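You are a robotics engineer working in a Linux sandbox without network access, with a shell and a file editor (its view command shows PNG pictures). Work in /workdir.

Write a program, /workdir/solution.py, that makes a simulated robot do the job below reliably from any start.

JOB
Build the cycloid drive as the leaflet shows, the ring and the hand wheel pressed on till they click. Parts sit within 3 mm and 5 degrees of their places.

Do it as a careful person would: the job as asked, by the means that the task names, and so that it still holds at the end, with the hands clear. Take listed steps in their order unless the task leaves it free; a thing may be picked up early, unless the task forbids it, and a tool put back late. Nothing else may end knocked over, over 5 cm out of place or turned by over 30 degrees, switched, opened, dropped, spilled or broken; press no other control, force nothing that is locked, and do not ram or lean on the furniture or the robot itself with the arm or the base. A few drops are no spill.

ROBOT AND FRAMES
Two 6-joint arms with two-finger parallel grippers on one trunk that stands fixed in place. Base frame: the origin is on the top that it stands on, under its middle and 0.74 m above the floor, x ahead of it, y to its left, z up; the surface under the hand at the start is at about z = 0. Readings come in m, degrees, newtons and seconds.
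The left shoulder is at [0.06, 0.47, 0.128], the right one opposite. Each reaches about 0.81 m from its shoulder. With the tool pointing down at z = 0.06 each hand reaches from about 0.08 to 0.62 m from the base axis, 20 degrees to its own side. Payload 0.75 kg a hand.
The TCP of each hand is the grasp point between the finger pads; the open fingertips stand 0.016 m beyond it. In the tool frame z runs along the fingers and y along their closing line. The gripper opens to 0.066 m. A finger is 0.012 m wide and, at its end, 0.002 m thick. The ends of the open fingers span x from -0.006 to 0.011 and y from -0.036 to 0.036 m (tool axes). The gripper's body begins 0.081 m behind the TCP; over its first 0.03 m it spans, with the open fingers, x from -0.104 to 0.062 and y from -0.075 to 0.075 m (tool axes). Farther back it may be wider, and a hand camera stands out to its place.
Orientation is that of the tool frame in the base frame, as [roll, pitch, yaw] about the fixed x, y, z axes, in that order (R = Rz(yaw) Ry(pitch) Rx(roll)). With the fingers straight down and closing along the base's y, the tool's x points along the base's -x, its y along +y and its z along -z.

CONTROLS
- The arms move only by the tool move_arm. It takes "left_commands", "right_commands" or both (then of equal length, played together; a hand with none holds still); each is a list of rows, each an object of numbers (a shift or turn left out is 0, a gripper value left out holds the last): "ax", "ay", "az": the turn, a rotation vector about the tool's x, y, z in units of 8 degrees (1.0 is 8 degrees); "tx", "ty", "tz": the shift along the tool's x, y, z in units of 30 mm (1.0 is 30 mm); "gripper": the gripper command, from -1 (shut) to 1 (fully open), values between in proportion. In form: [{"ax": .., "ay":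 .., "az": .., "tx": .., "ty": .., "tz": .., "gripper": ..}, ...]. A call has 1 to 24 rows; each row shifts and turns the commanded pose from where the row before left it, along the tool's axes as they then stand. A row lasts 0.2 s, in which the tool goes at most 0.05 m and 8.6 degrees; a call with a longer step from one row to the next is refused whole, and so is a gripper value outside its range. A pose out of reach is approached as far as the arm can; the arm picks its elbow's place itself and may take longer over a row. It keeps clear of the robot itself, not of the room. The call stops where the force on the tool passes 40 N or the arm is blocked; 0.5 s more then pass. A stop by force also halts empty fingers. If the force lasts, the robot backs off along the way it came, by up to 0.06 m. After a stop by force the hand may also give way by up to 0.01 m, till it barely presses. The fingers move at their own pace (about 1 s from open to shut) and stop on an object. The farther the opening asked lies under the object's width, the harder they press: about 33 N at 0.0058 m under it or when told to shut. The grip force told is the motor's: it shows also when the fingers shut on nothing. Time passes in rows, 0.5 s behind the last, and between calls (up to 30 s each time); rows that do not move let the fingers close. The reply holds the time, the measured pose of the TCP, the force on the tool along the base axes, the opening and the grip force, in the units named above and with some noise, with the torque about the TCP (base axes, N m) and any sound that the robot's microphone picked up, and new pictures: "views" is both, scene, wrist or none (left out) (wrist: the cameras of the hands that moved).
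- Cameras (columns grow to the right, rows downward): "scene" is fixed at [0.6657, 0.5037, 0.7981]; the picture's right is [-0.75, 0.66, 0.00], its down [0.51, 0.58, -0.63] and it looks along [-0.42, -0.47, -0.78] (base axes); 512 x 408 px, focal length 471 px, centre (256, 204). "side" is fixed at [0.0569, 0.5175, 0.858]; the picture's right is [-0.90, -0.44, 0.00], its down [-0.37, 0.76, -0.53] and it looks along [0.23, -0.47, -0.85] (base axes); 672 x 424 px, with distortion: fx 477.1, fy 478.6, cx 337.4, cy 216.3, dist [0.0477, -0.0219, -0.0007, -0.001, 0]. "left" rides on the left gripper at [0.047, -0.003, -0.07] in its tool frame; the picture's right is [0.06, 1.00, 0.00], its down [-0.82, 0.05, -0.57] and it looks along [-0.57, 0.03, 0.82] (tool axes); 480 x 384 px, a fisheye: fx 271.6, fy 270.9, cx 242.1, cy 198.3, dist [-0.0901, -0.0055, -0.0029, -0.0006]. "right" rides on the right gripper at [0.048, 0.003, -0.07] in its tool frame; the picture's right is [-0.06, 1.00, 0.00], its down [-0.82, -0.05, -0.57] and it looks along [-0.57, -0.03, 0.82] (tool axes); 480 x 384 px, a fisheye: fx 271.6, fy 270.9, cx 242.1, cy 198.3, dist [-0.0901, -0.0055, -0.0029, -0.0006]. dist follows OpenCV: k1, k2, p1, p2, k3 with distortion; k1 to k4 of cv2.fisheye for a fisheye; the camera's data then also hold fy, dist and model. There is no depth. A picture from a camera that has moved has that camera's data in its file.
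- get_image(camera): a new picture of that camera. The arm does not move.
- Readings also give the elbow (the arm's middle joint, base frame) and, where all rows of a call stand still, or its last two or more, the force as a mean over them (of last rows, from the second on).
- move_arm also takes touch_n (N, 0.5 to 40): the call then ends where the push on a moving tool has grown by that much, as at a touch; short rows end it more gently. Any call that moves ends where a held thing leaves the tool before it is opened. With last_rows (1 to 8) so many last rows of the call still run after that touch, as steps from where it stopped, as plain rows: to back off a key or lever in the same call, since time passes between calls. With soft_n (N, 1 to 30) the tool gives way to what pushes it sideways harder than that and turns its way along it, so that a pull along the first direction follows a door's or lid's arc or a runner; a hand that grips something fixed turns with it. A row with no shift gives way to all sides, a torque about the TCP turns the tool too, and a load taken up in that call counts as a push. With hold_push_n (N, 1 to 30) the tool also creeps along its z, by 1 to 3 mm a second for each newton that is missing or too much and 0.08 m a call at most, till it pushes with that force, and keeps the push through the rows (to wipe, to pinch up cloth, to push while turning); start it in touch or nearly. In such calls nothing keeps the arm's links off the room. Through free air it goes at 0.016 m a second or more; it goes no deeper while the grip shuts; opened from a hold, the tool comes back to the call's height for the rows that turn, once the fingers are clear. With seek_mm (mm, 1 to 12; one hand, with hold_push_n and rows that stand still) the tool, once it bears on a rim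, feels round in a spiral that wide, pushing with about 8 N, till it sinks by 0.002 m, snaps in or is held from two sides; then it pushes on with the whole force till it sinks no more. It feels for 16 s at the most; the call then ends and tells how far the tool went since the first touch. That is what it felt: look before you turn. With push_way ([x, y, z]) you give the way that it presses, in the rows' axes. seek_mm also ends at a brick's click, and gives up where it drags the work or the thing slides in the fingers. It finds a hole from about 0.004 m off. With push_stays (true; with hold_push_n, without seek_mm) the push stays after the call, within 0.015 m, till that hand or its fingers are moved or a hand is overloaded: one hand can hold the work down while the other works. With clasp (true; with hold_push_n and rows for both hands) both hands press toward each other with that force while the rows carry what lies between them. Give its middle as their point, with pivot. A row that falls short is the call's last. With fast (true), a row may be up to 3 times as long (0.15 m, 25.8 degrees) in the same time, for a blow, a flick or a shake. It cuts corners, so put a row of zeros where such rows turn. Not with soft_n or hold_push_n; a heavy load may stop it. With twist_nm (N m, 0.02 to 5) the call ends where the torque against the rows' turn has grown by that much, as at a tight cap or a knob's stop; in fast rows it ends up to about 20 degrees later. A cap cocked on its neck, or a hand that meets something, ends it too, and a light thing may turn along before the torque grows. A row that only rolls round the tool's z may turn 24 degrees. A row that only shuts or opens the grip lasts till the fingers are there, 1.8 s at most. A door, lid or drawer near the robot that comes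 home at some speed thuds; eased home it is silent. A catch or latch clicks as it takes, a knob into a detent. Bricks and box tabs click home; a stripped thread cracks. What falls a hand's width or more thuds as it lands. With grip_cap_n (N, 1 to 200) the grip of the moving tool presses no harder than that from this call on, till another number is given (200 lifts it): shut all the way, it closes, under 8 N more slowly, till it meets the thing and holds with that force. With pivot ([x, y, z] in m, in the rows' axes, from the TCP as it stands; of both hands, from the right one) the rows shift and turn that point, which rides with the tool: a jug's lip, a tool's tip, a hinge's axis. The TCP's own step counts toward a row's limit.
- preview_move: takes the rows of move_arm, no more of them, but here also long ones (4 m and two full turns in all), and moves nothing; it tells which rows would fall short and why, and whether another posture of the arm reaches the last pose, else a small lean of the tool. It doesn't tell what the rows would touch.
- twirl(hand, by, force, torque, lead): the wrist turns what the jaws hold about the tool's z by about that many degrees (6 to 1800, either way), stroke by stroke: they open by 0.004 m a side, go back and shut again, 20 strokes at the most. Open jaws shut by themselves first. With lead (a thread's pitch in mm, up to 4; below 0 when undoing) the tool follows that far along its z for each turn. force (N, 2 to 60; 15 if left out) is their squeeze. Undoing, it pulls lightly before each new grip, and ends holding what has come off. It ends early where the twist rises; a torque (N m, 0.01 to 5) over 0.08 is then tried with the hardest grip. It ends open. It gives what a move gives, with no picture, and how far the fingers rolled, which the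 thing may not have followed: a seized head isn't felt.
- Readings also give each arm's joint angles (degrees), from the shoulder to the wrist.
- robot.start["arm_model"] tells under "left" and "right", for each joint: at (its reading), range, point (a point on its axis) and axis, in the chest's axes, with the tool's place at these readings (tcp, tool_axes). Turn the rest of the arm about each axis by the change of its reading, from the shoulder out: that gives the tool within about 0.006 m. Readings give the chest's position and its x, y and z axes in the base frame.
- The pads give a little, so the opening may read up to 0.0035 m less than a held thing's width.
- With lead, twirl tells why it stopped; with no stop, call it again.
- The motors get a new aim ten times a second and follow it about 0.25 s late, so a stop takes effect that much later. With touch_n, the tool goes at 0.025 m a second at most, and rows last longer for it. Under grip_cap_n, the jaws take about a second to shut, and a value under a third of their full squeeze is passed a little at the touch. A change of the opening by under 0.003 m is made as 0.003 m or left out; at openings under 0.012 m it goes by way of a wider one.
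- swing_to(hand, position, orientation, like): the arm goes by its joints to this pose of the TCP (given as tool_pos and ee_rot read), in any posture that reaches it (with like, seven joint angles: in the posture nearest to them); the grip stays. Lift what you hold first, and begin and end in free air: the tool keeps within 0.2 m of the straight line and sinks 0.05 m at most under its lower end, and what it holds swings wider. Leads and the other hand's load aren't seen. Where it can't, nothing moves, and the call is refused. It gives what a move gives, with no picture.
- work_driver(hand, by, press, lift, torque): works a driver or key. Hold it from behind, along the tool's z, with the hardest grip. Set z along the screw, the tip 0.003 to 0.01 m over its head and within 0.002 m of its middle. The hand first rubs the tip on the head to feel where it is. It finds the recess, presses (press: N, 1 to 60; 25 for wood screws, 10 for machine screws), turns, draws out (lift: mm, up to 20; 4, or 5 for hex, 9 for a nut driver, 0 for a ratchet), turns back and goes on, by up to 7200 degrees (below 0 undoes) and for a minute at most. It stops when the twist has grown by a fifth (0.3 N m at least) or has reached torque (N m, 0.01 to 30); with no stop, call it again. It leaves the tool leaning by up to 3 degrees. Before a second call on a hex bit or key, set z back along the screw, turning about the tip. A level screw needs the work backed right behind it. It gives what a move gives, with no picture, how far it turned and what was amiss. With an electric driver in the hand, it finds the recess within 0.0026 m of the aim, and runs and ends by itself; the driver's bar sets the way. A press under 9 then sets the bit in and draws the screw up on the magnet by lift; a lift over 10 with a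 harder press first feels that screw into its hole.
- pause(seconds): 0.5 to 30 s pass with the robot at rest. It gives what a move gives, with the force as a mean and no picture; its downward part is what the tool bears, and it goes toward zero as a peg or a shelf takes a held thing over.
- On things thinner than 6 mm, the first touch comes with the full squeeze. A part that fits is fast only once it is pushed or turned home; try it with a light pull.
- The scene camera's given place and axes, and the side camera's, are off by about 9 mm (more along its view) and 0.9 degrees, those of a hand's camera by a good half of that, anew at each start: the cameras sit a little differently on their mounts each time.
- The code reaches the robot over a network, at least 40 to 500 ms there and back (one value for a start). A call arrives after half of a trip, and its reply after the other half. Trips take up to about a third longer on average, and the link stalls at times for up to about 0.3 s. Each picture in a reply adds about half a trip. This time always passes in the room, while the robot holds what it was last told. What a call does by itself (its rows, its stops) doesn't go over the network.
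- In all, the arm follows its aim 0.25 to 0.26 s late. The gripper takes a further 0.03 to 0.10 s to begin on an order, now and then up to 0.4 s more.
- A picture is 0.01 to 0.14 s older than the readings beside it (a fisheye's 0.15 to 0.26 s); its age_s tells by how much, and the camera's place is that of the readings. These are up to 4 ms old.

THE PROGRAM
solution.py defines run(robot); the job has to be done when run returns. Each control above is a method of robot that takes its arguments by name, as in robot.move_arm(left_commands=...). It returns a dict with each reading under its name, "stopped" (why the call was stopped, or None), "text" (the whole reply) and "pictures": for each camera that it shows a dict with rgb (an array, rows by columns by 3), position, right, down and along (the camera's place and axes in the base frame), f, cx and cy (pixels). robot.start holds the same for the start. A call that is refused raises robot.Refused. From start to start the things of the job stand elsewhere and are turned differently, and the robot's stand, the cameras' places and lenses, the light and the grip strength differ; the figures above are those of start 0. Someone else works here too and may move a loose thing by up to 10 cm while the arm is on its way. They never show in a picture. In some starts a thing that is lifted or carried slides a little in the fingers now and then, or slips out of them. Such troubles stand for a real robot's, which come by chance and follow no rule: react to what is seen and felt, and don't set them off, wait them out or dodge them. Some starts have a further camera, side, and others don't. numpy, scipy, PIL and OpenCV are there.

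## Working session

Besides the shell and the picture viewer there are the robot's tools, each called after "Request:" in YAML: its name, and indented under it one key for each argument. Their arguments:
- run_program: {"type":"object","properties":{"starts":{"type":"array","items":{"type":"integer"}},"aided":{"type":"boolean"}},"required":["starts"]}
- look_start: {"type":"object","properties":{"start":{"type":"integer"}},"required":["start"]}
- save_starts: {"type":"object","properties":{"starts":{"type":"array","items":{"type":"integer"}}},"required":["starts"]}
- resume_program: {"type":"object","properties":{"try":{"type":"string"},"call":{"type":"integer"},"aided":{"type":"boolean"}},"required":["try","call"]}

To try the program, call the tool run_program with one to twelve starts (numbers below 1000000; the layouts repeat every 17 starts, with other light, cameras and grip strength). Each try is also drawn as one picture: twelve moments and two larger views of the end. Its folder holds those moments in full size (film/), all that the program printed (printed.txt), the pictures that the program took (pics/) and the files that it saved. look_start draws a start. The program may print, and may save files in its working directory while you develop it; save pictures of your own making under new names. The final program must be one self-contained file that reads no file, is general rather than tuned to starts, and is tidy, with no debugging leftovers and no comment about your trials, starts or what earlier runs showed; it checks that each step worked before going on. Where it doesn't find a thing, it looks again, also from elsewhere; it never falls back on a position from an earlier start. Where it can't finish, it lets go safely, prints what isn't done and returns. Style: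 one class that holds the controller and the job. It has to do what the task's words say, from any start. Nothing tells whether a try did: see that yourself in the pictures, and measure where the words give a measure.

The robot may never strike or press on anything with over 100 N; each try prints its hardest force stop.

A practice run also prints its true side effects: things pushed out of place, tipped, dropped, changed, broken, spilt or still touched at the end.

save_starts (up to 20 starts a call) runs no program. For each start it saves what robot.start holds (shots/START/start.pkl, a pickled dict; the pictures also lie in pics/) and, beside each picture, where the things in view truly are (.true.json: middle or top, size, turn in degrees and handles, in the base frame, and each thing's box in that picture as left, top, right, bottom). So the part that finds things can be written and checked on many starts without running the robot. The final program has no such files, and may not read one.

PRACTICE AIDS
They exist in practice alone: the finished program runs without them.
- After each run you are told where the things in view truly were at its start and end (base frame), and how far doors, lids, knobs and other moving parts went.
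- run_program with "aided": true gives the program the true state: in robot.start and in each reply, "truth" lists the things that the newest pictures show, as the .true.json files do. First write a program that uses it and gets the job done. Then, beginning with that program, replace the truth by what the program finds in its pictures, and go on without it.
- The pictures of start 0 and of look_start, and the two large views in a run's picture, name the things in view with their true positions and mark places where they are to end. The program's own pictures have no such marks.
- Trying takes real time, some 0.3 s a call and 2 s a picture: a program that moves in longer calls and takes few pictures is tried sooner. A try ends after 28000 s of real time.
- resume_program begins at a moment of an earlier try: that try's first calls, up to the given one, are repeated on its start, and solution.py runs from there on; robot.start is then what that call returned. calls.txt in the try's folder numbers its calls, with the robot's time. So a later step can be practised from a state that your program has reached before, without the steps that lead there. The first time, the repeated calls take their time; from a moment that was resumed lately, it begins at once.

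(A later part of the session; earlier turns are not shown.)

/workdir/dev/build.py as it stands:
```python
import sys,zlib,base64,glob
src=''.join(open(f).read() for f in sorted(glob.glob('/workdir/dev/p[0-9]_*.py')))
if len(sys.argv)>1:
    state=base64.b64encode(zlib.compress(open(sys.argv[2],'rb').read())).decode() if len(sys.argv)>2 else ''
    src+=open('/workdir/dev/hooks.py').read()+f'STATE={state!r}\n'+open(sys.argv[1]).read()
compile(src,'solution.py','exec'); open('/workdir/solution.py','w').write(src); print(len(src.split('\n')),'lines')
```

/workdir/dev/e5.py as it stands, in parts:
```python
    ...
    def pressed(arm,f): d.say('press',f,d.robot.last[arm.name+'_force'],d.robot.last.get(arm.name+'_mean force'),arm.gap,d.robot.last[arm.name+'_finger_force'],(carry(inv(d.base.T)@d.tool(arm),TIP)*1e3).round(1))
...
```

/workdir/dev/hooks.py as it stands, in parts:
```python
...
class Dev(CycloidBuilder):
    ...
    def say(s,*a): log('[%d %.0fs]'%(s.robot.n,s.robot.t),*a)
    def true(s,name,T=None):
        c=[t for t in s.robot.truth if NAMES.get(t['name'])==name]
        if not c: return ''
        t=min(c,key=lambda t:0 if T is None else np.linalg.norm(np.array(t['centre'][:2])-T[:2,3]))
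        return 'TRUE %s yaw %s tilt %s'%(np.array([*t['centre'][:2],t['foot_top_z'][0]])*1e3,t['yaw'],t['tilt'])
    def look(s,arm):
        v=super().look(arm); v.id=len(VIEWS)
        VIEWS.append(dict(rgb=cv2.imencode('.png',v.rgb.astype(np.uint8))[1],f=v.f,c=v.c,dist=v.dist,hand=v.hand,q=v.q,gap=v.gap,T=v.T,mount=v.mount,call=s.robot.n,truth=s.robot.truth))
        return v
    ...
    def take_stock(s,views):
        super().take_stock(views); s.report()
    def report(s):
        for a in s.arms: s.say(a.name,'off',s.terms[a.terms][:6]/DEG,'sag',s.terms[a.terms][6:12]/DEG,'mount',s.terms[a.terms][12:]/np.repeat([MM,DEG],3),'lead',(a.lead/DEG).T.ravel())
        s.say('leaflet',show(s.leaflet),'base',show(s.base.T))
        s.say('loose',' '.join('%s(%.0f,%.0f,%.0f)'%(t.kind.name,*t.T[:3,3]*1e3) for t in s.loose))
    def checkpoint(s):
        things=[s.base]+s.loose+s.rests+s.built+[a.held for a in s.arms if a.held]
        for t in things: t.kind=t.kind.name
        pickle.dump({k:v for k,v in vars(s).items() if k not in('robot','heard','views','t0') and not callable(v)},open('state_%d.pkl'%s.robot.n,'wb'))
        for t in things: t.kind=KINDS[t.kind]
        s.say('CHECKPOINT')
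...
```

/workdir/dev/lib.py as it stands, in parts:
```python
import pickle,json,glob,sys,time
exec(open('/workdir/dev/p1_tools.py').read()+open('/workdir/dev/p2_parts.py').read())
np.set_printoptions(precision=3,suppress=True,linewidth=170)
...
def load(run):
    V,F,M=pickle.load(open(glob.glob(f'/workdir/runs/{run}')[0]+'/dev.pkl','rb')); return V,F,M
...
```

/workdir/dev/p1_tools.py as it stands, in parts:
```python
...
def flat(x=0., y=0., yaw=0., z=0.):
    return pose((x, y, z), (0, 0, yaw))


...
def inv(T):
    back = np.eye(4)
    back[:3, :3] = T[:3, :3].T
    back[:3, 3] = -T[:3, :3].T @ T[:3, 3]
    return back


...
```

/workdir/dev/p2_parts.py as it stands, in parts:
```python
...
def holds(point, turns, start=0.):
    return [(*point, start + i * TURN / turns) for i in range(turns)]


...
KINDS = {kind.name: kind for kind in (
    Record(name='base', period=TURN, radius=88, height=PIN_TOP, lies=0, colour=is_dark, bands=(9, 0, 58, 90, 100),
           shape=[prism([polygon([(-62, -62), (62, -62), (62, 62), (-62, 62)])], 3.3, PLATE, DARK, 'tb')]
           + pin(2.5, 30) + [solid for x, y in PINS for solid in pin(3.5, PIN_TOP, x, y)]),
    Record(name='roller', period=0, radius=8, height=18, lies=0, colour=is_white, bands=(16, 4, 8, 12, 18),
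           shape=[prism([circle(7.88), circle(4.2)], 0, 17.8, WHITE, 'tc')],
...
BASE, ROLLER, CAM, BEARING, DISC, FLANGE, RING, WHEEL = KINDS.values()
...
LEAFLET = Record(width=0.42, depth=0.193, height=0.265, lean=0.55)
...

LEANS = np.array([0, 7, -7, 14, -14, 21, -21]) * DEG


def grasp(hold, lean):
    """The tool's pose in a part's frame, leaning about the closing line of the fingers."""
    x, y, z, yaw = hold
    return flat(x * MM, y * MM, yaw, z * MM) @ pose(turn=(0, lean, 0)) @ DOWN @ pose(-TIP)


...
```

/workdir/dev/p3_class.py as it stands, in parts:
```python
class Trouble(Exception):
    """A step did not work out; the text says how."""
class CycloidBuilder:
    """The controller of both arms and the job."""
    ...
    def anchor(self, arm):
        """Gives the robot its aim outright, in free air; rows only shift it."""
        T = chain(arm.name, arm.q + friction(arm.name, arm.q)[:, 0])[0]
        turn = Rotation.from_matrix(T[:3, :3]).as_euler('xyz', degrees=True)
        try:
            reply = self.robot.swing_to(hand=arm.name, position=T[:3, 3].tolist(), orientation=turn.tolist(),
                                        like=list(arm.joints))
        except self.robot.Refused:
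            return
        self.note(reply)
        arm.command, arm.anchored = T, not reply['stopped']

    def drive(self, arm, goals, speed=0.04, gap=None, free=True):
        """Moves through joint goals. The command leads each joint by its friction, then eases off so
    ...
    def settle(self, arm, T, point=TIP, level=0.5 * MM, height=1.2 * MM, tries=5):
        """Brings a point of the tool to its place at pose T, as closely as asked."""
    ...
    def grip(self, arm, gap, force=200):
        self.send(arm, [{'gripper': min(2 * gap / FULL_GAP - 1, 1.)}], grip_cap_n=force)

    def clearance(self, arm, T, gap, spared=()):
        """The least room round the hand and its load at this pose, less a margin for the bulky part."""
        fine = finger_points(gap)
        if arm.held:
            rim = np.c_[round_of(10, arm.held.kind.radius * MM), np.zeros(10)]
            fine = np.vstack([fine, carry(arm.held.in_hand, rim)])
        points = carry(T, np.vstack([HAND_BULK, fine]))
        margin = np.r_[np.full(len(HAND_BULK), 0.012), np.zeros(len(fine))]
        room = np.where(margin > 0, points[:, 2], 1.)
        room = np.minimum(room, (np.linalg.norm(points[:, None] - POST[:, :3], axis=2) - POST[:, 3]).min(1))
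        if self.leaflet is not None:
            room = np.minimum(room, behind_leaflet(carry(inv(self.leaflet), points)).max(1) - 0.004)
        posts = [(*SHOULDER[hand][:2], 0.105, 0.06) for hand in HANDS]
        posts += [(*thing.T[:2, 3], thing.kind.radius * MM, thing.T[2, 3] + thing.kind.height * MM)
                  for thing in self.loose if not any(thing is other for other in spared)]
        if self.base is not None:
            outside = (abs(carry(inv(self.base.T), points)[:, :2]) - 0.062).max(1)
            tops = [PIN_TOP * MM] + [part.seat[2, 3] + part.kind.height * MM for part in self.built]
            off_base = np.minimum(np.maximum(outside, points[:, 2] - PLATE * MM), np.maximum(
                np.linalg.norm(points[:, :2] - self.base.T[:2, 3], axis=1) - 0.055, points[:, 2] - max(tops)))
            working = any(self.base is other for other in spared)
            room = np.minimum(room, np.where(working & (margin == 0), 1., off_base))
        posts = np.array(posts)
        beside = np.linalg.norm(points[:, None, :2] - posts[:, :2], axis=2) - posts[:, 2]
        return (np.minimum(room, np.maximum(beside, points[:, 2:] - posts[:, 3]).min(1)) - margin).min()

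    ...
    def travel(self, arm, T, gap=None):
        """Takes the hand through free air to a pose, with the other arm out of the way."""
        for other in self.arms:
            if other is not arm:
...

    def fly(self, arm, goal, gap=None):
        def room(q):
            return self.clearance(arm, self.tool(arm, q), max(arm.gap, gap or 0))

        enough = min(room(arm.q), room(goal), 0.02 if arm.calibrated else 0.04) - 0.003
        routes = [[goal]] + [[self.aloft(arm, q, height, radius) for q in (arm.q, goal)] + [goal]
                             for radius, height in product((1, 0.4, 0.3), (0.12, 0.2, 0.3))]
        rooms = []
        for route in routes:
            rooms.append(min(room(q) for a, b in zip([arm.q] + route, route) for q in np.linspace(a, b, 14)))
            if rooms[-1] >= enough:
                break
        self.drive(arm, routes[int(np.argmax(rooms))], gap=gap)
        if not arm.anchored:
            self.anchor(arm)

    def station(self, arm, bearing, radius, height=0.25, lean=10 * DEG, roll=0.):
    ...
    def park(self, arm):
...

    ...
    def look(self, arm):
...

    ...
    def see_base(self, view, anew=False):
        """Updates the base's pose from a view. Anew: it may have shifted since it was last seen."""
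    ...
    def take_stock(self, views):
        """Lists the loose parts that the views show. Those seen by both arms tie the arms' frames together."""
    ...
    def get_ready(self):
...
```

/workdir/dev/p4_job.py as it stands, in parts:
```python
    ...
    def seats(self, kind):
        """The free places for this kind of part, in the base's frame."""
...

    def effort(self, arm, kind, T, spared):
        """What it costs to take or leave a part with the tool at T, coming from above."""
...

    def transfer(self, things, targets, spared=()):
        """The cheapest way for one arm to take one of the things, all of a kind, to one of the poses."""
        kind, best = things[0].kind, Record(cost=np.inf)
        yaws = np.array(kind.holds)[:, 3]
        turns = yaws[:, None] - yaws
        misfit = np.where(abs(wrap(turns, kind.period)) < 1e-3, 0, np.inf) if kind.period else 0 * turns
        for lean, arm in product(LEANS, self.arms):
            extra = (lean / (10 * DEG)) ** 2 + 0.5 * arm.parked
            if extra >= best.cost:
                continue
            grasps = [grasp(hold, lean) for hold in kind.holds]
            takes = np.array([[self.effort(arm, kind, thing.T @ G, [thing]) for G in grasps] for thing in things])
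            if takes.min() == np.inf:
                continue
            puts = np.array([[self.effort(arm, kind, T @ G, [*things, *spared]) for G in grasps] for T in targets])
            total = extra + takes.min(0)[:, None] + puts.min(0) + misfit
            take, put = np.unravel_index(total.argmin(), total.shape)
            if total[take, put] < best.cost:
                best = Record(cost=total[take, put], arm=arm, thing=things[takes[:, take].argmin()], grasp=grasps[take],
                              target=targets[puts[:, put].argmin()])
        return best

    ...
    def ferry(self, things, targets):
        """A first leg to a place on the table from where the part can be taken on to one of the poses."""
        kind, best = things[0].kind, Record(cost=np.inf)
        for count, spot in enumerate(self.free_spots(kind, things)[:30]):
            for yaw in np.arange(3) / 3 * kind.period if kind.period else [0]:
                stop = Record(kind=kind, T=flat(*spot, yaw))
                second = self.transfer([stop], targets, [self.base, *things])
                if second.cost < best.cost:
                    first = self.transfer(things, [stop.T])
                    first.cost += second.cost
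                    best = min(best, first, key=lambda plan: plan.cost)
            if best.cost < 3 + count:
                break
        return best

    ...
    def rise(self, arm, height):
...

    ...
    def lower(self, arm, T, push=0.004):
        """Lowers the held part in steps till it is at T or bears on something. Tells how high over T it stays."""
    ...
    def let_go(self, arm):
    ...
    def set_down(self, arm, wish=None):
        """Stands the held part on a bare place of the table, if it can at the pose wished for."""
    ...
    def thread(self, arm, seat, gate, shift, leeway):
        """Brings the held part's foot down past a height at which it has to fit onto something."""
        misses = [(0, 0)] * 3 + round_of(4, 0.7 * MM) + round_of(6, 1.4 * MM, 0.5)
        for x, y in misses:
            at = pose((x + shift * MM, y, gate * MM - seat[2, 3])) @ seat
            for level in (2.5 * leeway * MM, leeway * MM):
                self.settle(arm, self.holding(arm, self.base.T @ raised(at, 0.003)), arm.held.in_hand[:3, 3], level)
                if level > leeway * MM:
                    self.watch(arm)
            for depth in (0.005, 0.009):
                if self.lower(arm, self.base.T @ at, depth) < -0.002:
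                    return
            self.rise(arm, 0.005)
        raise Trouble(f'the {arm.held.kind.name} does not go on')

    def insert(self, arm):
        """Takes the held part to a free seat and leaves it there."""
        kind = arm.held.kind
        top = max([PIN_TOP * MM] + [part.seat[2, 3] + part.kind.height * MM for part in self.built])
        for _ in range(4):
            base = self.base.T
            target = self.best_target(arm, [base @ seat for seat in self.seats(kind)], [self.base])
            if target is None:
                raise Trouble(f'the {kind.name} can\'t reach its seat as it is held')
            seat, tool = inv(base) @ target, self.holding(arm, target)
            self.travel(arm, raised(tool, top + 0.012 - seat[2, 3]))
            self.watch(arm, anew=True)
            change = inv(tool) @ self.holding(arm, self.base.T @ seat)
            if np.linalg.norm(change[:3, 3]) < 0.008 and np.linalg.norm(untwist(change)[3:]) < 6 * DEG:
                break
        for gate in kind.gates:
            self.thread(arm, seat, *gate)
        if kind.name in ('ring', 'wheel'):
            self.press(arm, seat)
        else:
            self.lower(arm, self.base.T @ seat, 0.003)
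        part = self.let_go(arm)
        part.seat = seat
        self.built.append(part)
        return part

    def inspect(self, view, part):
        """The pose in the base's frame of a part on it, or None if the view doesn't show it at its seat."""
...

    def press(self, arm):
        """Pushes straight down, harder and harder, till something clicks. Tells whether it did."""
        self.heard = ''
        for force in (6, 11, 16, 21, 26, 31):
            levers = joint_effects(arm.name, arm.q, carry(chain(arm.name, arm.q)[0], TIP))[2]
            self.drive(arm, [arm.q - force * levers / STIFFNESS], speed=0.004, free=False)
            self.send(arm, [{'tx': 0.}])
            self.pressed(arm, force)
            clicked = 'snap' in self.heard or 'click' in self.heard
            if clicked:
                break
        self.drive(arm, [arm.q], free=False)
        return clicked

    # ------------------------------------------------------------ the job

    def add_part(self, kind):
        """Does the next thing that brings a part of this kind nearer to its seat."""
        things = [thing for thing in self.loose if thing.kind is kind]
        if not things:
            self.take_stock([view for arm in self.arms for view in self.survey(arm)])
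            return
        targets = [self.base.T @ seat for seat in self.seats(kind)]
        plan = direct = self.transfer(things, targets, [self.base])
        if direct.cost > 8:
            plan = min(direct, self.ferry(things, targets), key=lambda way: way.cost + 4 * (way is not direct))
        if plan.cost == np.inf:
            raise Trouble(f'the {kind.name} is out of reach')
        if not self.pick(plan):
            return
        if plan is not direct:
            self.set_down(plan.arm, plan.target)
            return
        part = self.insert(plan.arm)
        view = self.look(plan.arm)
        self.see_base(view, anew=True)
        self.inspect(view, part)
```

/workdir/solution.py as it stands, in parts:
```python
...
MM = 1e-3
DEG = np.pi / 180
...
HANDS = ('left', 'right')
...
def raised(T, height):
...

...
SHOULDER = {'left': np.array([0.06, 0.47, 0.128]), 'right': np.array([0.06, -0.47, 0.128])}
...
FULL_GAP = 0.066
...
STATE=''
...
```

```bash
cd /workdir; tail -qn1 runs/01[01]*/printed.txt; python3 - <<'E'
import re
p='/workdir/dev/p3_class.py'; s=open(p).read()
s=s.replace("""        self.drive(arm, routes[int(np.argmax(rooms))], gap=gap)
        if not arm.anchored:
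            self.anchor(arm)
""","""        self.drive(arm, routes[int(np.argmax(rooms))], gap=gap)
        self.anchor(arm)
""")
s=s.replace('''"""Gives the robot its aim outright, in free air; rows only shift it."""''','''"""Gives the robot its aim outright, in free air: rows only shift it, and their errors add up."""''')
s=s.replace("""        posts = [(*SHOULDER[hand][:2], 0.105, 0.06) for hand in HANDS]
""","""        posts = [(*SHOULDER[hand][:2], 0.068, 0.18) for hand in HANDS]
""")
open(p,'w').write(s)

p='/workdir/dev/p4_job.py'; s=open(p).read()
s=s.replace("""    def transfer(self, things, targets, spared=()):""","""    def transfer(self, things, targets, spared=(), leans=LEANS):""")
s=s.replace("for lean, arm in product(LEANS, self.arms):\n            extra","for lean, arm in product(leans, self.arms):\n            extra")
s=s.replace("first = self.transfer(things, [stop.T])","first = self.transfer(things, [stop.T], leans=np.r_[LEANS, STEEP_LEANS])")
s=s.replace("""            self.rise(arm, 0.005)
        raise Trouble""","""            self.rise(arm, 0.005)
            if count % 4 == 3:
                self.anchor(arm)
        raise Trouble""").replace("        for x, y in misses:\n","        for count, (x, y) in enumerate(misses):\n")
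s=s.replace("""        if kind.name in ('ring', 'wheel'):
            self.press(arm, seat)
        else:
            self.lower(arm, self.base.T @ seat, 0.003)
        part = self.let_go(arm)
        part.seat = seat
""","""        self.lower(arm, self.base.T @ seat, 0.003)
        clicked = kind is WHEEL and self.press(arm)
        part = self.let_go(arm)
        part.seat, part.clicked = seat, clicked
""")
s=s.replace("            self.pressed(arm, force)\n","")
i=s.index("    # ------------------------------------------------------------ the job")
s=s[:i]+'''    def reach_over_base(self, kind, holds, gap):
        """Brings the open fingers of the better placed arm to one of the holds, given in the base's frame."""
        def cost(option):
            arm, lean, hold = option
            return (lean / (5 * DEG)) ** 2 + arm.parked + self.effort(arm, kind, self.base.T @ grasp(hold, lean), [self.base])

        best = min(product(self.arms, LEANS, holds), key=cost)
        if cost(best) == np.inf:
            raise Trouble(f'the {kind.name} on the base is out of reach')
        arm, G = best[0], grasp(best[2], best[1])
        self.travel(arm, raised(self.base.T @ G, 0.04), gap)
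        if not self.see_base(self.look(arm), anew=True):
            raise Trouble('the base is not where it was')
        self.settle(arm, raised(self.base.T @ G, 0.014), level=MM, height=2.5 * MM)
        self.settle(arm, self.base.T @ G, level=0.8 * MM, height=0.9 * MM)
        return arm

    def press_ring(self, ring):
        """The ring has to be pressed evenly, so the fingers spread in its bore and bear on both sides of it."""
        arm = self.reach_over_base(RING, holds((0, 0, 29.5), 6, 30 * DEG), 0.057)
        self.grip(arm, FULL_GAP)
        ring.clicked = self.press(arm)
        self.grip(arm, 0.056)
        self.rise(arm, 0.05)
        self.grip(arm, FULL_GAP)
        self.review(arm, ring)

    def review(self, arm, part):
        view = self.look(arm)
        self.see_base(view, anew=True)
        self.inspect(view, part)

'''+s[i:]
s=s.replace("""        part = self.insert(plan.arm)
        view = self.look(plan.arm)
        self.see_base(view, anew=True)
        self.inspect(view, part)""","""        part = self.insert(plan.arm)
        self.review(plan.arm, part)
        if kind is RING:
            self.press_ring(part)

    def recover(self):
        \"\"\"Frees the hands after a step went wrong.\"\"\"
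        for arm in self.arms:
            if arm.parked:
                continue
            if arm.held and abs(arm.gap - (arm.held.kind.width - 1) * MM) > 3.5 * MM:
                arm.held = None
            self.rise(arm, 0.05)
            self.anchor(arm)
            if arm.held:
                self.set_down(arm)
            self.grip(arm, FULL_GAP)

    def build(self):
        self.get_ready()
        for kind in list(KINDS.values())[1:]:
            patience = 8 + 3 * len(self.seats(kind))
            while self.seats(kind):
                patience -= 1
                if patience < 0:
                    raise Trouble(f'the {kind.name} could not be put in')
                try:
                    self.add_part(kind)
                except Trouble as trouble:
                    print(f'Trying again, as {trouble}.')
                    patience -= 2
                    self.recover()
        for arm in self.arms:
            self.park(arm)""")
open(p,'w').write(s)
p='/workdir/dev/p2_parts.py'; s=open(p).read()
s=s.replace("LEANS = np.array([0, 7, -7, 14, -14, 21, -21]) * DEG\n","LEANS = np.array([0, 7, -7, 14, -14, 21, -21]) * DEG\nSTEEP_LEANS = np.array([28, -28, 35, -35, 42, -42]) * DEG\n")
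open(p,'w').write(s)
E
cat > dev/full.py <<'E'
def _review(s,arm,part):
    CycloidBuilder.review(s,arm,part)
    if part.kind in (BEARING,DISC):
        s.inspect(s.last_view,[p for p in s.built if p.kind is CAM][0])
    s.say('DONE',part.kind.name,getattr(part,'clicked',''),s.true(part.kind.name,s.base.T@part.seat),'cam',s.true('cam'),'base',s.true('base'))
    s.checkpoint()
Dev.review=_review
def _recover(s):
    s.say('TROUBLE',traceback.format_exc()[-500:]); CycloidBuilder.recover(s)
Dev.recover=_recover
def experiment(d):
    if STATE: d.get_ready=lambda:None
    d.build(); d.report()
E
python3 - <<'E'
p='/workdir/dev/hooks.py'; s=open(p).read()
s=s.replace("v=super().look(arm); v.id=len(VIEWS)","v=super().look(arm); v.id=len(VIEWS); s.last_view=v")
s=s.replace("('robot','heard','views','t0')","('robot','heard','views','t0','last_view')")
s=s.replace("super().take_stock(views); s.report()","super().take_stock(views); s.report(); s.checkpoint()")
open(p,'w').write(s)
E
python3 dev/build.py dev/full.py; python3 -m pyflakes solution.py 2>/dev/null | head
```

```text
calls 629 t 1105.6 real 1324 cpu 52
calls 271 t 487.2 real 508 cpu 41
calls 262 t 365.8 real 240 cpu 1
calls 262 t 337.7 real 216 cpu 1
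1577 lines
```

```bash
cd /workdir; cat > dev/plan_test.py <<'E'
import sys,pickle,json,glob,time
src=''.join(open(f).read() for f in sorted(glob.glob('/workdir/dev/p[0-9]_*.py'))); exec(src)
NAMES={'drive base':'base','roller':'roller','eccentric cam':'cam','cam bearing':'bearing','lobed disc':'disc','output flange':'flange','pin ring':'ring','hand wheel':'wheel','leaflet':'leaflet'}
def setup(s):
    start=pickle.load(open(f'/workdir/shots/{s}/start.pkl','rb')); b=CycloidBuilder(Record(start=start)); seen={}
    for f in glob.glob(f'/workdir/shots/{s}/pics/*.true.json'):
        for t in json.load(open(f))['things']:
            if t['name'] in NAMES: seen[(NAMES[t['name']],tuple(t['centre']))]=t
    b.leaflet=flat(0.42,0,0)
    for (n,c),t in seen.items():
        if n=='leaflet': b.leaflet=flat(c[0],c[1],(t['yaw']+90)*DEG)@flat(-LEAFLET.depth/2); b.has=True
        elif n=='base': b.base=Record(kind=BASE,T=flat(c[0],c[1],t['yaw']*DEG))
        else: b.loose.append(Record(kind=KINDS[n],T=flat(c[0],c[1],t['yaw']*DEG,KINDS[n].lies*MM),foot=KINDS[n].lies*MM))
    if not hasattr(b,'has'): b.leaflet=flat(max(0.45,b.base.T[0,3]+0.11),0,0)
    return b
if __name__=='__main__':
  for s in map(int,sys.argv[1:]):
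    b=setup(s); out=[]; t0=time.time()
    for kind in list(KINDS.values())[1:]:
        while b.seats(kind):
            things=[t for t in b.loose if t.kind is kind]
            if not things: out.append(kind.name+'?'); break
            targets=[b.base.T@x for x in b.seats(kind)]
            plan=direct=b.transfer(things,targets,[b.base]); tag=''
            if direct.cost>8:
                f=b.ferry(things,targets); tag='(d%.0f f%.0f)'%(direct.cost,f.cost) 
            if direct.cost==np.inf: thing=things[0]; target=targets[0]
            else: thing=plan.thing; target=plan.target; tag+='%s%.0f'%(plan.arm.name[0],plan.cost)
            out.append(kind.name[:2]+':'+tag)
            b.loose=[t for t in b.loose if t is not thing]; thing.seat=inv(b.base.T)@target; b.built.append(thing)
            if thing.foot: b.rests.append(Record(kind=kind,T=thing.T))
    c=min((lean/(5*DEG))**2+b.effort(a,RING,b.base.T@grasp(h,lean),[b.base]) for a,lean,h in product(b.arms,LEANS,holds((0,0,29.5),6,30*DEG)))
    print(s,hasattr(b,'has'),' '.join(out),'press %.1f'%c,'%.0fs'%(time.time()-t0),flush=True)
E
(OMP_NUM_THREADS=1 timeout 550 python3 dev/plan_test.py 0 2 4 6 8 10 12 14 16 > /tmp/a.txt 2>&1 &  OMP_NUM_THREADS=1 timeout 550 python3 dev/plan_test.py 1 3 5 7 9 11 13 15 > /tmp/b.txt 2>&1; wait); sort -n /tmp/a.txt /tmp/b.txt
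```

```text
0 False ro:l0 ro:l0 ro:l0 ro:l1 ro:l1 ro:r2 ro:l6 ca:r0 be:r4 di:r0 fl:r0 ri:l0 wh:r0 press 0.1 1s
1 True ro:l0 ro:r0 ro:r0 ro:l0 ro:l0 ro:l0 ro:l1 ca:r1 be:l1 di:r0 fl:r0 ri:l0 wh:r0 press 0.1 1s
2 False ro:l0 ro:l0 ro:r0 ro:r0 ro:r0 ro:l1 ro:r3 ca:r1 be:r1 di:r1 fl:r0 ri:l0 wh:r1 press 1.8 1s
3 False ro:l0 ro:l0 ro:l0 ro:r0 ro:l0 ro:r1 ro:l6 ca:r2 be:l0 di:r2 fl:r2 ri:l0 wh:l1 press 0.1 1s
4 True ro:l0 ro:l0 ro:l0 ro:r0 ro:r0 ro:l2 ro:l4 ca:r0 be:r0 di:r0 fl:r0 ri:l0 wh:r0 press 0.1 1s
5 True ro:l0 ro:l0 ro:l1 ro:l0 ro:l1 ro:l1 ro:l3 ca:r1 be:r1 di:r1 fl:r1 ri:l0 wh:r0 press 0.1 2s
6 True ro:l0 ro:l0 ro:r0 ro:l0 ro:r0 ro:l1 ro:r1 ca:r2 be:r0 di:r0 fl:r0 ri:l0 wh:r0 press 0.1 1s
7 True ro:l0 ro:l0 ro:l0 ro:l0 ro:l0 ro:l1 ro:l1 ca:r3 be:r3 di:l1 fl:r3 ri:l0 wh:r5 press 0.1 1s
8 True ro:l0 ro:l0 ro:l0 ro:l0 ro:l1 ro:l1 ro:l4 ca:r2 be:l1 di:r2 fl:r3 ri:l0 wh:r3 press 0.1 1s
9 False ro:l0 ro:l0 ro:l0 ro:r0 ro:l0 ro:r1 ro:r1 ca:r0 be:r0 di:r0 fl:r0 ri:(dinf f16) wh:r0 press 0.1 4s
10 True ro:l0 ro:l0 ro:l0 ro:r0 ro:l0 ro:r1 ro:l3 ca:r1 be:l0 di:r1 fl:r1 ri:l0 wh:r2 press 0.1 1s
11 False ro:r0 ro:l1 ro:r1 ro:r1 ro:r4 ro:l5 ro:(d10 f0)l10 ca:r0 be:r0 di:r0 fl:r0 ri:l2 wh:r0 press 0.1 2s
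12 False ro:l0 ro:l0 ro:r0 ro:r1 ro:r1 ro:r0 ro:l2 ca:r0 be:r0 di:r0 fl:r0 ri:l0 wh:r0 press 0.1 2s
13 True ro:l0 ro:l0 ro:r0 ro:l0 ro:l0 ro:l0 ro:r1 ca:r1 be:r1 di:r1 fl:r0 ri:l0 wh:r1 press 0.1 1s
14 True ro:l0 ro:l0 ro:l0 ro:l1 ro:r1 ro:r1 ro:r1 ca:r0 be:r1 di:r0 fl:r0 ri:l0 wh:r0 press 0.1 1s
15 False ro:r0 ro:r0 ro:r0 ro:r1 ro:l3 ro:l5 ro:(dinf f0) ca:r0 be:r3 di:r0 fl:r0 ri:l5 wh:r0 press 0.1 1s
16 False ro:l0 ro:l0 ro:l0 ro:l0 ro:l0 ro:l1 ro:l1 ca:r4 be:l0 di:r5 fl:r4 ri:l0 wh:r5 press 0.1 1s
```

Request:
run_program:
  starts: [2,3,4,5,7,9,11,15]
  aided: true

```text
start 2: the program ran to its end; ended at 787 s after 483 calls; force stops 0; side effects: none; picture: runs/017_start2/film.png
truly, at the start (base frame, m): drive base middle [0.378, -0.01, 0.018], turned -36.0 degrees; roller middle [0.181, -0.079, 0.009], turned -13.0 degrees; roller middle [0.235, -0.103, 0.009], turned -65.0 degrees; roller middle [0.219, 0.2, 0.009], turned 37.0 degrees; roller middle [0.468, 0.301, 0.009], turned 107.0 degrees; roller middle [0.168, -0.119, 0.009], turned -37.0 degrees; roller middle [0.103, 0.001, 0.009], turned 142.0 degrees; roller middle [0.175, 0.131, 0.009], turned 127.0 degrees; eccentric cam middle [0.225, -0.021, 0.021], turned -43.0 degrees; cam bearing middle [0.341, -0.289, 0.005], turned 69.0 degrees; lobed disc middle [0.359, -0.167, 0.014], turned -59.0 degrees; output flange middle [0.244, -0.305, 0.014], turned -85.0 degrees; pin ring middle [0.338, 0.172, 0.012], turned -71.0 degrees; hand wheel middle [0.428, -0.384, 0.009], turned -154.0 degrees; ring rest middle [0.338, 0.172, 0.005], turned -71.0 degrees; disc rest middle [0.359, -0.167, 0.005], turned -59.0 degrees
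truly, at the end (base frame, m): drive base middle [0.378, -0.01, 0.018], turned -36.0 degrees; roller middle [0.38, -0.055, 0.019], turned -10.0 degrees; roller middle [0.345, -0.039, 0.019], turned -71.0 degrees; roller middle [0.357, 0.03, 0.019], turned 57.0 degrees; roller middle [0.396, 0.032, 0.019], turned -169.0 degrees; roller middle [0.415, -0.037, 0.019], turned -134.0 degrees; roller middle [0.422, 0.002, 0.019], turned 40.0 degrees; roller middle [0.334, -0.002, 0.019], turned 180.0 degrees; eccentric cam middle [0.382, -0.011, 0.031], turned -32.0 degrees; cam bearing middle [0.382, -0.011, 0.015], turned 93.0 degrees; lobed disc middle [0.398, -0.163, 0.012], turned -67.0 degrees; output flange middle [0.244, -0.305, 0.014], turned -85.0 degrees; pin ring middle [0.338, 0.172, 0.012], turned -71.0 degrees; hand wheel middle [0.428, -0.384, 0.009], turned -154.0 degrees; disc rest middle [0.363, -0.167, 0.005], turned -59.0 degrees; leaflet middle [0.584, -0.047, 0.133], turned -92.0 degrees
Trying again, as the disc is not held as it should be.
Trying again, as the disc is not held as it should be.
Traceback (most recent call last):
  File "solution.py", line 1559, in run
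    experiment(d)
    ~~~~~~~~~~^^^
  File "solution.py", line 1576, in experiment
    d.build(); d.report()
    ~~~~~~~^^
  File "solution.py", line 1463, in build
    raise Trouble(f'the {kind.name} could not be put in')
<run_path>.Trouble: the disc could not be put in

calls 483 t 787.3 real 908 cpu 85

start 3: the program ran to its end; ended at 54 s after 36 calls; force stops 0; side effects: none; picture: runs/017_start3/film.png
truly, at the start (base frame, m): drive base middle [0.362, 0.028, 0.018], turned 151.0 degrees; roller middle [0.274, 0.213, 0.009], turned 157.0 degrees; roller middle [0.26, 0.274, 0.009], turned 173.0 degrees; roller middle [0.252, -0.025, 0.009], turned -173.0 degrees; roller middle [0.0, 0.077, 0.009], turned -74.0 degrees; roller middle [0.315, -0.087, 0.009], turned -9.0 degrees; roller middle [0.219, -0.114, 0.009], turned 52.0 degrees; roller middle [0.255, 0.363, 0.009], turned 121.0 degrees; eccentric cam middle [0.166, -0.315, 0.021], turned 84.0 degrees; cam bearing middle [0.155, 0.089, 0.005], turned -89.0 degrees; lobed disc middle [0.325, -0.174, 0.014], turned -93.0 degrees; output flange middle [0.345, -0.28, 0.014], turned 76.0 degrees; pin ring middle [0.399, 0.242, 0.012], turned -95.0 degrees; hand wheel middle [0.13, -0.084, 0.009], turned -48.0 degrees; ring rest middle [0.399, 0.242, 0.005], turned -95.0 degrees; disc rest middle [0.325, -0.174, 0.005], turned -93.0 degrees
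truly, at the end (base frame, m): drive base middle [0.362, 0.028, 0.018], turned 151.0 degrees; roller middle [0.274, 0.213, 0.009], turned 157.0 degrees; roller middle [0.26, 0.274, 0.009], turned 173.0 degrees; roller middle [0.252, -0.025, 0.009], turned -173.0 degrees; roller middle [0.0, 0.077, 0.009], turned -74.0 degrees; roller middle [0.315, -0.087, 0.009], turned -9.0 degrees; roller middle [0.219, -0.114, 0.009], turned 52.0 degrees; roller middle [0.255, 0.363, 0.009], turned 121.0 degrees; eccentric cam middle [0.166, -0.315, 0.021], turned 84.0 degrees; cam bearing middle [0.155, 0.089, 0.005], turned -89.0 degrees; lobed disc middle [0.325, -0.174, 0.014], turned -93.0 degrees; output flange middle [0.345, -0.28, 0.014], turned 76.0 degrees; pin ring middle [0.399, 0.242, 0.012], turned -95.0 degrees; hand wheel middle [0.13, -0.084, 0.009], turned -48.0 degrees; ring rest middle [0.399, 0.242, 0.005], turned -95.0 degrees; disc rest middle [0.325, -0.174, 0.005], turned -93.0 degrees
^^^^^^^^^^^^^
  File "solution.py", line 948, in fly
    self.drive(arm, routes[int(np.argmax(rooms))], gap=gap)
    ~~~~~~~~~~^^^^^^^^^^^^^^^^^^^^^^^^^^^^^^^^^^^^^^^^^^^^^
  File "solution.py", line 1520, in drive
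    try: return super().drive(arm,goals,*a,**k)
                ~~~~~~~~~~~~~^^^^^^^^^^^^^^^^^^
  File "solution.py", line 841, in drive
    raise Trouble(f'the {arm.name} arm was stopped: {reply["stopped"]}')
<run_path>.Trouble: the right arm was stopped: stopped in row 6 (right hand): the arm was blocked (upper arm on something outside); the commanded pose is now the measured one

calls 36 t 54.1 real 56 cpu 1

start 4: the program ran to its end; ended at 55 s after 39 calls; force stops 0; side effects: none; picture: runs/017_start4/film.png
truly, at the start (base frame, m): drive base middle [0.305, -0.044, 0.018], turned -92.0 degrees; roller middle [0.147, 0.016, 0.009], turned 165.0 degrees; roller middle [0.4, 0.064, 0.009], turned -36.0 degrees; roller middle [0.184, 0.208, 0.009], turned 169.0 degrees; roller middle [0.435, 0.261, 0.009], turned -14.0 degrees; roller middle [0.154, -0.097, 0.009], turned 79.0 degrees; roller middle [0.118, 0.232, 0.009], turned -105.0 degrees; roller middle [0.002, 0.207, 0.009], turned 141.0 degrees; eccentric cam middle [0.19, -0.047, 0.021], turned -172.0 degrees; cam bearing middle [0.266, -0.383, 0.005], turned 34.0 degrees; lobed disc middle [0.341, -0.18, 0.014], turned -111.0 degrees; output flange middle [0.12, -0.205, 0.014], turned -114.0 degrees; pin ring middle [0.273, 0.147, 0.012], turned -90.0 degrees; hand wheel middle [0.298, -0.29, 0.009], turned -55.0 degrees; disc rest middle [0.341, -0.18, 0.005], turned -111.0 degrees; leaflet middle [0.538, -0.034, 0.133], turned -91.0 degrees
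truly, at the end (base frame, m): drive base middle [0.305, -0.044, 0.018], turned -92.0 degrees; roller middle [0.147, 0.016, 0.009], turned 165.0 degrees; roller middle [0.4, 0.064, 0.009], turned -36.0 degrees; roller middle [0.184, 0.208, 0.009], turned 169.0 degrees; roller middle [0.435, 0.261, 0.009], turned -14.0 degrees; roller middle [0.154, -0.097, 0.009], turned 79.0 degrees; roller middle [0.118, 0.232, 0.009], turned -105.0 degrees; roller middle [0.002, 0.207, 0.009], turned 141.0 degrees; eccentric cam middle [0.19, -0.047, 0.021], turned -172.0 degrees; cam bearing middle [0.266, -0.383, 0.005], turned 34.0 degrees; lobed disc middle [0.341, -0.18, 0.014], turned -111.0 degrees; output flange middle [0.12, -0.205, 0.014], turned -114.0 degrees; pin ring middle [0.273, 0.147, 0.012], turned -90.0 degrees; hand wheel middle [0.298, -0.29, 0.009], turned -55.0 degrees; disc rest middle [0.341, -0.18, 0.005], turned -111.0 degrees; ring rest middle [0.273, 0.147, 0.005], turned -90.0 degrees
 gap)
    ~~~~~~~~^^^^^^^^^^^^^^^^^^^^^^^^^^^^
  File "solution.py", line 948, in fly
    self.drive(arm, routes[int(np.argmax(rooms))], gap=gap)
    ~~~~~~~~~~^^^^^^^^^^^^^^^^^^^^^^^^^^^^^^^^^^^^^^^^^^^^^
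  File "solution.py", line 1520, in drive
    try: return super().drive(arm,goals,*a,**k)
                ~~~~~~~~~~~~~^^^^^^^^^^^^^^^^^^
  File "solution.py", line 841, in drive
    raise Trouble(f'the {arm.name} arm was stopped: {reply["stopped"]}')
<run_path>.Trouble: the right arm was stopped: stopped in row 3 (right hand): the arm was blocked; the commanded pose is now the measured one

calls 39 t 55.1 real 60 cpu 1

start 5: the program ran to its end; ended at 62 s after 36 calls; force stops 0; side effects: none; picture: runs/017_start5/film.png
truly, at the start (base frame, m): drive base middle [0.223, 0.058, 0.018], turned 86.0 degrees; roller middle [0.329, 0.066, 0.009], turned 170.0 degrees; roller middle [0.16, 0.206, 0.009], turned -66.0 degrees; roller middle [0.058, 0.06, 0.009], turned -34.0 degrees; roller middle [0.205, 0.231, 0.009], turned -78.0 degrees; roller middle [0.1, 0.025, 0.009], turned -68.0 degrees; roller middle [0.367, 0.098, 0.009], turned 84.0 degrees; roller middle [0.215, -0.043, 0.009], turned 95.0 degrees; eccentric cam middle [0.022, -0.104, 0.021], turned 168.0 degrees; cam bearing middle [0.359, -0.206, 0.005], turned 79.0 degrees; lobed disc middle [0.31, -0.092, 0.014], turned -122.0 degrees; output flange middle [0.142, -0.084, 0.014], turned 127.0 degrees; pin ring middle [0.316, 0.203, 0.012], turned -94.0 degrees; hand wheel middle [0.217, -0.178, 0.009], turned -102.0 degrees; disc rest middle [0.31, -0.092, 0.005], turned -122.0 degrees; leaflet middle [0.526, 0.038, 0.133], turned -90.0 degrees
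truly, at the end (base frame, m): drive base middle [0.223, 0.058, 0.018], turned 86.0 degrees; roller middle [0.329, 0.066, 0.009], turned 170.0 degrees; roller middle [0.16, 0.206, 0.009], turned -66.0 degrees; roller middle [0.058, 0.06, 0.009], turned -34.0 degrees; roller middle [0.205, 0.231, 0.009], turned -78.0 degrees; roller middle [0.1, 0.025, 0.009], turned -68.0 degrees; roller middle [0.367, 0.098, 0.009], turned 84.0 degrees; roller middle [0.215, -0.043, 0.009], turned 95.0 degrees; eccentric cam middle [0.022, -0.104, 0.021], turned 168.0 degrees; cam bearing middle [0.359, -0.206, 0.005], turned 79.0 degrees; lobed disc middle [0.31, -0.092, 0.014], turned -122.0 degrees; output flange middle [0.142, -0.084, 0.014], turned 127.0 degrees; pin ring middle [0.316, 0.203, 0.012], turned -94.0 degrees; hand wheel middle [0.217, -0.178, 0.009], turned -102.0 degrees; ring rest middle [0.316, 0.203, 0.005], turned -94.0 degrees; sample spool middle [0.09, 0.755, 0.026], turned 0.0 degrees
^^^^^^^^^^^^^
  File "solution.py", line 948, in fly
    self.drive(arm, routes[int(np.argmax(rooms))], gap=gap)
    ~~~~~~~~~~^^^^^^^^^^^^^^^^^^^^^^^^^^^^^^^^^^^^^^^^^^^^^
  File "solution.py", line 1520, in drive
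    try: return super().drive(arm,goals,*a,**k)
                ~~~~~~~~~~~~~^^^^^^^^^^^^^^^^^^
  File "solution.py", line 841, in drive
    raise Trouble(f'the {arm.name} arm was stopped: {reply["stopped"]}')
<run_path>.Trouble: the right arm was stopped: stopped in row 2 (right hand): the arm was blocked (upper arm on something outside); the commanded pose is now the measured one

calls 36 t 61.7 real 61 cpu 1

start 7: the program ran to its end; ended at 56 s after 33 calls; force stops 0; side effects: none; picture: runs/017_start7/film.png
truly, at the start (base frame, m): drive base middle [0.291, 0.091, 0.018], turned -77.0 degrees; roller middle [0.324, 0.378, 0.009], turned -138.0 degrees; roller middle [0.271, 0.211, 0.009], turned 27.0 degrees; roller middle [0.411, 0.034, 0.009], turned -37.0 degrees; roller middle [0.114, 0.024, 0.009], turned -24.0 degrees; roller middle [0.405, 0.142, 0.009], turned 4.0 degrees; roller middle [0.135, 0.108, 0.009], turned 100.0 degrees; roller middle [0.231, 0.211, 0.009], turned -5.0 degrees; eccentric cam middle [0.209, -0.281, 0.021], turned 95.0 degrees; cam bearing middle [0.341, -0.29, 0.005], turned -145.0 degrees; lobed disc middle [0.198, -0.075, 0.014], turned -101.0 degrees; output flange middle [0.164, -0.177, 0.014], turned 80.0 degrees; pin ring middle [0.416, 0.251, 0.012], turned -89.0 degrees; hand wheel middle [0.363, -0.186, 0.009], turned 126.0 degrees; disc rest middle [0.198, -0.075, 0.005], turned -101.0 degrees; leaflet middle [0.591, -0.005, 0.133], turned -89.0 degrees
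truly, at the end (base frame, m): drive base middle [0.291, 0.091, 0.018], turned -77.0 degrees; roller middle [0.324, 0.378, 0.009], turned -138.0 degrees; roller middle [0.271, 0.211, 0.009], turned 27.0 degrees; roller middle [0.411, 0.034, 0.009], turned -37.0 degrees; roller middle [0.114, 0.024, 0.009], turned -24.0 degrees; roller middle [0.405, 0.142, 0.009], turned 4.0 degrees; roller middle [0.135, 0.108, 0.009], turned 100.0 degrees; roller middle [0.231, 0.211, 0.009], turned -5.0 degrees; eccentric cam middle [0.209, -0.281, 0.021], turned 95.0 degrees; cam bearing middle [0.341, -0.29, 0.005], turned -145.0 degrees; lobed disc middle [0.198, -0.075, 0.014], turned -101.0 degrees; output flange middle [0.164, -0.177, 0.014], turned 80.0 degrees; pin ring middle [0.416, 0.251, 0.012], turned -89.0 degrees; hand wheel middle [0.363, -0.186, 0.009], turned 126.0 degrees; ring rest middle [0.416, 0.251, 0.005], turned -89.0 degrees; disc rest middle [0.198, -0.075, 0.005], turned -101.0 degrees
^^^^^^^^^^^^^
  File "solution.py", line 948, in fly
    self.drive(arm, routes[int(np.argmax(rooms))], gap=gap)
    ~~~~~~~~~~^^^^^^^^^^^^^^^^^^^^^^^^^^^^^^^^^^^^^^^^^^^^^
  File "solution.py", line 1520, in drive
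    try: return super().drive(arm,goals,*a,**k)
                ~~~~~~~~~~~~~^^^^^^^^^^^^^^^^^^
  File "solution.py", line 841, in drive
    raise Trouble(f'the {arm.name} arm was stopped: {reply["stopped"]}')
<run_path>.Trouble: the right arm was stopped: stopped in row 8 (right hand): the arm was blocked (upper arm on something outside); the commanded pose is now the measured one

calls 33 t 55.6 real 56 cpu 1

start 9: the program ran to its end; ended at 727 s after 413 calls; force stops 0; side effects: none; picture: runs/017_start9/film.png
truly, at the start (base frame, m): drive base middle [0.198, -0.041, 0.018], turned -81.0 degrees; roller middle [0.234, 0.187, 0.009], turned 123.0 degrees; roller middle [0.305, 0.185, 0.009], turned -145.0 degrees; roller middle [0.336, -0.042, 0.009], turned -103.0 degrees; roller middle [0.397, 0.268, 0.009], turned -56.0 degrees; roller middle [0.363, 0.036, 0.009], turned -137.0 degrees; roller middle [0.408, -0.176, 0.009], turned 139.0 degrees; roller middle [0.403, -0.04, 0.009], turned 115.0 degrees; eccentric cam middle [0.203, -0.292, 0.021], turned 123.0 degrees; cam bearing middle [0.349, -0.156, 0.005], turned 41.0 degrees; lobed disc middle [0.312, -0.257, 0.014], turned -60.0 degrees; output flange middle [0.152, -0.189, 0.014], turned 159.0 degrees; pin ring middle [0.465, 0.163, 0.012], turned -104.0 degrees; hand wheel middle [0.25, -0.439, 0.009], turned 156.0 degrees; disc rest middle [0.312, -0.257, 0.005], turned -60.0 degrees; ring rest middle [0.465, 0.163, 0.005], turned -104.0 degrees
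truly, at the end (base frame, m): drive base middle [0.198, -0.041, 0.018], turned -81.0 degrees; roller middle [0.24, -0.024, 0.019], turned 112.0 degrees; roller middle [0.211, 0.002, 0.019], turned -167.0 degrees; roller middle [0.237, -0.063, 0.019], turned -94.0 degrees; roller middle [0.172, -0.004, 0.019], turned -97.0 degrees; roller middle [0.153, -0.038, 0.019], turned -158.0 degrees; roller middle [0.168, -0.074, 0.019], turned -172.0 degrees; roller middle [0.205, -0.086, 0.019], turned 134.0 degrees; eccentric cam middle [0.203, -0.292, 0.021], turned 123.0 degrees; cam bearing middle [0.349, -0.156, 0.005], turned 41.0 degrees; lobed disc middle [0.312, -0.257, 0.014], turned -60.0 degrees; output flange middle [0.152, -0.189, 0.014], turned 159.0 degrees; pin ring middle [0.465, 0.163, 0.012], turned -104.0 degrees; hand wheel middle [0.25, -0.439, 0.009], turned 156.0 degrees; disc rest middle [0.312, -0.257, 0.005], turned -60.0 degrees; sample spool middle [0.14, 0.705, 0.026], turned 0.0 degrees
Traceback (most recent call last):
  File "solution.py", line 1559, in run
    experiment(d)
    ~~~~~~~~~~^^^
  File "solution.py", line 1576, in experiment
    d.build(); d.report()
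    ~~~~~~~^^
  File "solution.py", line 1463, in build
    raise Trouble(f'the {kind.name} could not be put in')
<run_path>.Trouble: the cam could not be put in

calls 413 t 726.3 real 795 cpu 55

start 11: the program ran to its end; ended at 1518 s after 791 calls; force stops 0; side effects: none; picture: runs/017_start11/film.png
truly, at the start (base frame, m): drive base middle [0.329, -0.084, 0.018], turned -78.0 degrees; roller middle [0.155, 0.186, 0.009], turned -29.0 degrees; roller middle [0.268, 0.049, 0.009], turned -45.0 degrees; roller middle [0.356, 0.28, 0.009], turned 148.0 degrees; roller middle [0.165, -0.003, 0.009], turned 53.0 degrees; roller middle [0.277, 0.153, 0.009], turned -156.0 degrees; roller middle [0.123, 0.044, 0.009], turned -100.0 degrees; roller middle [0.285, 0.1, 0.009], turned 178.0 degrees; eccentric cam middle [0.166, 0.06, 0.021], turned -29.0 degrees; cam bearing middle [0.162, -0.146, 0.005], turned -17.0 degrees; lobed disc middle [0.259, -0.244, 0.014], turned -68.0 degrees; output flange middle [0.072, -0.197, 0.014], turned -124.0 degrees; pin ring middle [0.38, 0.146, 0.012], turned -113.0 degrees; hand wheel middle [0.12, -0.283, 0.009], turned 104.0 degrees; disc rest middle [0.259, -0.244, 0.005], turned -68.0 degrees; ring rest middle [0.38, 0.146, 0.005], turned -113.0 degrees
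truly, at the end (base frame, m): drive base middle [0.33, -0.084, 0.018], turned -78.0 degrees; roller middle [0.302, -0.048, 0.019], turned 55.0 degrees; roller middle [0.34, -0.04, 0.019], turned -54.0 degrees; roller middle [0.285, -0.084, 0.019], turned -162.0 degrees; roller middle [0.301, -0.119, 0.019], turned 33.0 degrees; roller middle [0.371, -0.065, 0.019], turned -163.0 degrees; roller middle [0.339, -0.129, 0.019], turned -129.0 degrees; roller middle [0.37, -0.105, 0.019], turned 160.0 degrees; eccentric cam middle [0.33, -0.088, 0.031], turned -75.0 degrees; cam bearing middle [0.33, -0.088, 0.015], turned -35.0 degrees; lobed disc middle [0.33, -0.088, 0.015], turned -78.0 degrees; output flange middle [0.331, -0.078, 0.025], turned 161.0 degrees; pin ring middle [0.33, -0.084, 0.031], turned -78.0 degrees; hand wheel middle [0.329, -0.085, 0.049], turned 80.0 degrees; disc rest middle [0.26, -0.245, 0.005], turned -70.0 degrees; sample spool middle [0.14, 0.705, 0.026], turned 0.0 degrees
Trying again, as the disc is not held as it should be.
calls 791 t 1517.8 real 1576 cpu 93

start 15: the program ran to its end; ended at 991 s after 585 calls; force stops 0; side effects: none; picture: runs/017_start15/film.png
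truly, at the start (base frame, m): drive base middle [0.398, -0.072, 0.018], turned 91.0 degrees; roller middle [0.175, 0.071, 0.009], turned -87.0 degrees; roller middle [0.073, 0.152, 0.009], turned 145.0 degrees; roller middle [0.265, -0.012, 0.009], turned -162.0 degrees; roller middle [0.257, 0.048, 0.009], turned 51.0 degrees; roller middle [0.356, -0.165, 0.009], turned -141.0 degrees; roller middle [0.061, 0.284, 0.009], turned -179.0 degrees; roller middle [0.288, 0.245, 0.009], turned 108.0 degrees; eccentric cam middle [0.369, -0.231, 0.021], turned 58.0 degrees; cam bearing middle [0.5, -0.23, 0.005], turned -36.0 degrees; lobed disc middle [0.271, -0.253, 0.014], turned -126.0 degrees; output flange middle [0.194, -0.36, 0.014], turned -113.0 degrees; pin ring middle [0.375, 0.085, 0.012], turned -117.0 degrees; hand wheel middle [0.244, -0.072, 0.009], turned -10.0 degrees; ring rest middle [0.375, 0.085, 0.005], turned -117.0 degrees; disc rest middle [0.271, -0.253, 0.005], turned -126.0 degrees
truly, at the end (base frame, m): drive base middle [0.398, -0.072, 0.018], turned 91.0 degrees; roller middle [0.362, -0.044, 0.019], turned -119.0 degrees; roller middle [0.397, -0.027, 0.019], turned -117.0 degrees; roller middle [0.354, -0.083, 0.019], turned 179.0 degrees; roller middle [0.418, -0.112, 0.019], turned 13.0 degrees; roller middle [0.379, -0.113, 0.019], turned -140.0 degrees; roller middle [0.442, -0.081, 0.019], turned -8.0 degrees; roller middle [0.433, -0.043, 0.019], turned -162.0 degrees; eccentric cam middle [0.397, -0.068, 0.031], turned 99.0 degrees; cam bearing middle [0.397, -0.068, 0.015], turned -11.0 degrees; lobed disc middle [0.397, -0.069, 0.015], turned 150.0 degrees; output flange middle [0.394, -0.078, 0.025], turned -28.0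 degrees; pin ring middle [0.398, -0.072, 0.031], turned -167.0 degrees; hand wheel middle [0.398, -0.072, 0.049], turned 23.0 degrees; disc rest middle [0.271, -0.253, 0.005], turned -126.0 degrees; sample spool middle [0.14, 0.705, 0.026], turned 0.0 degrees
calls 585 t 991.3 real 1138 cpu 60
```

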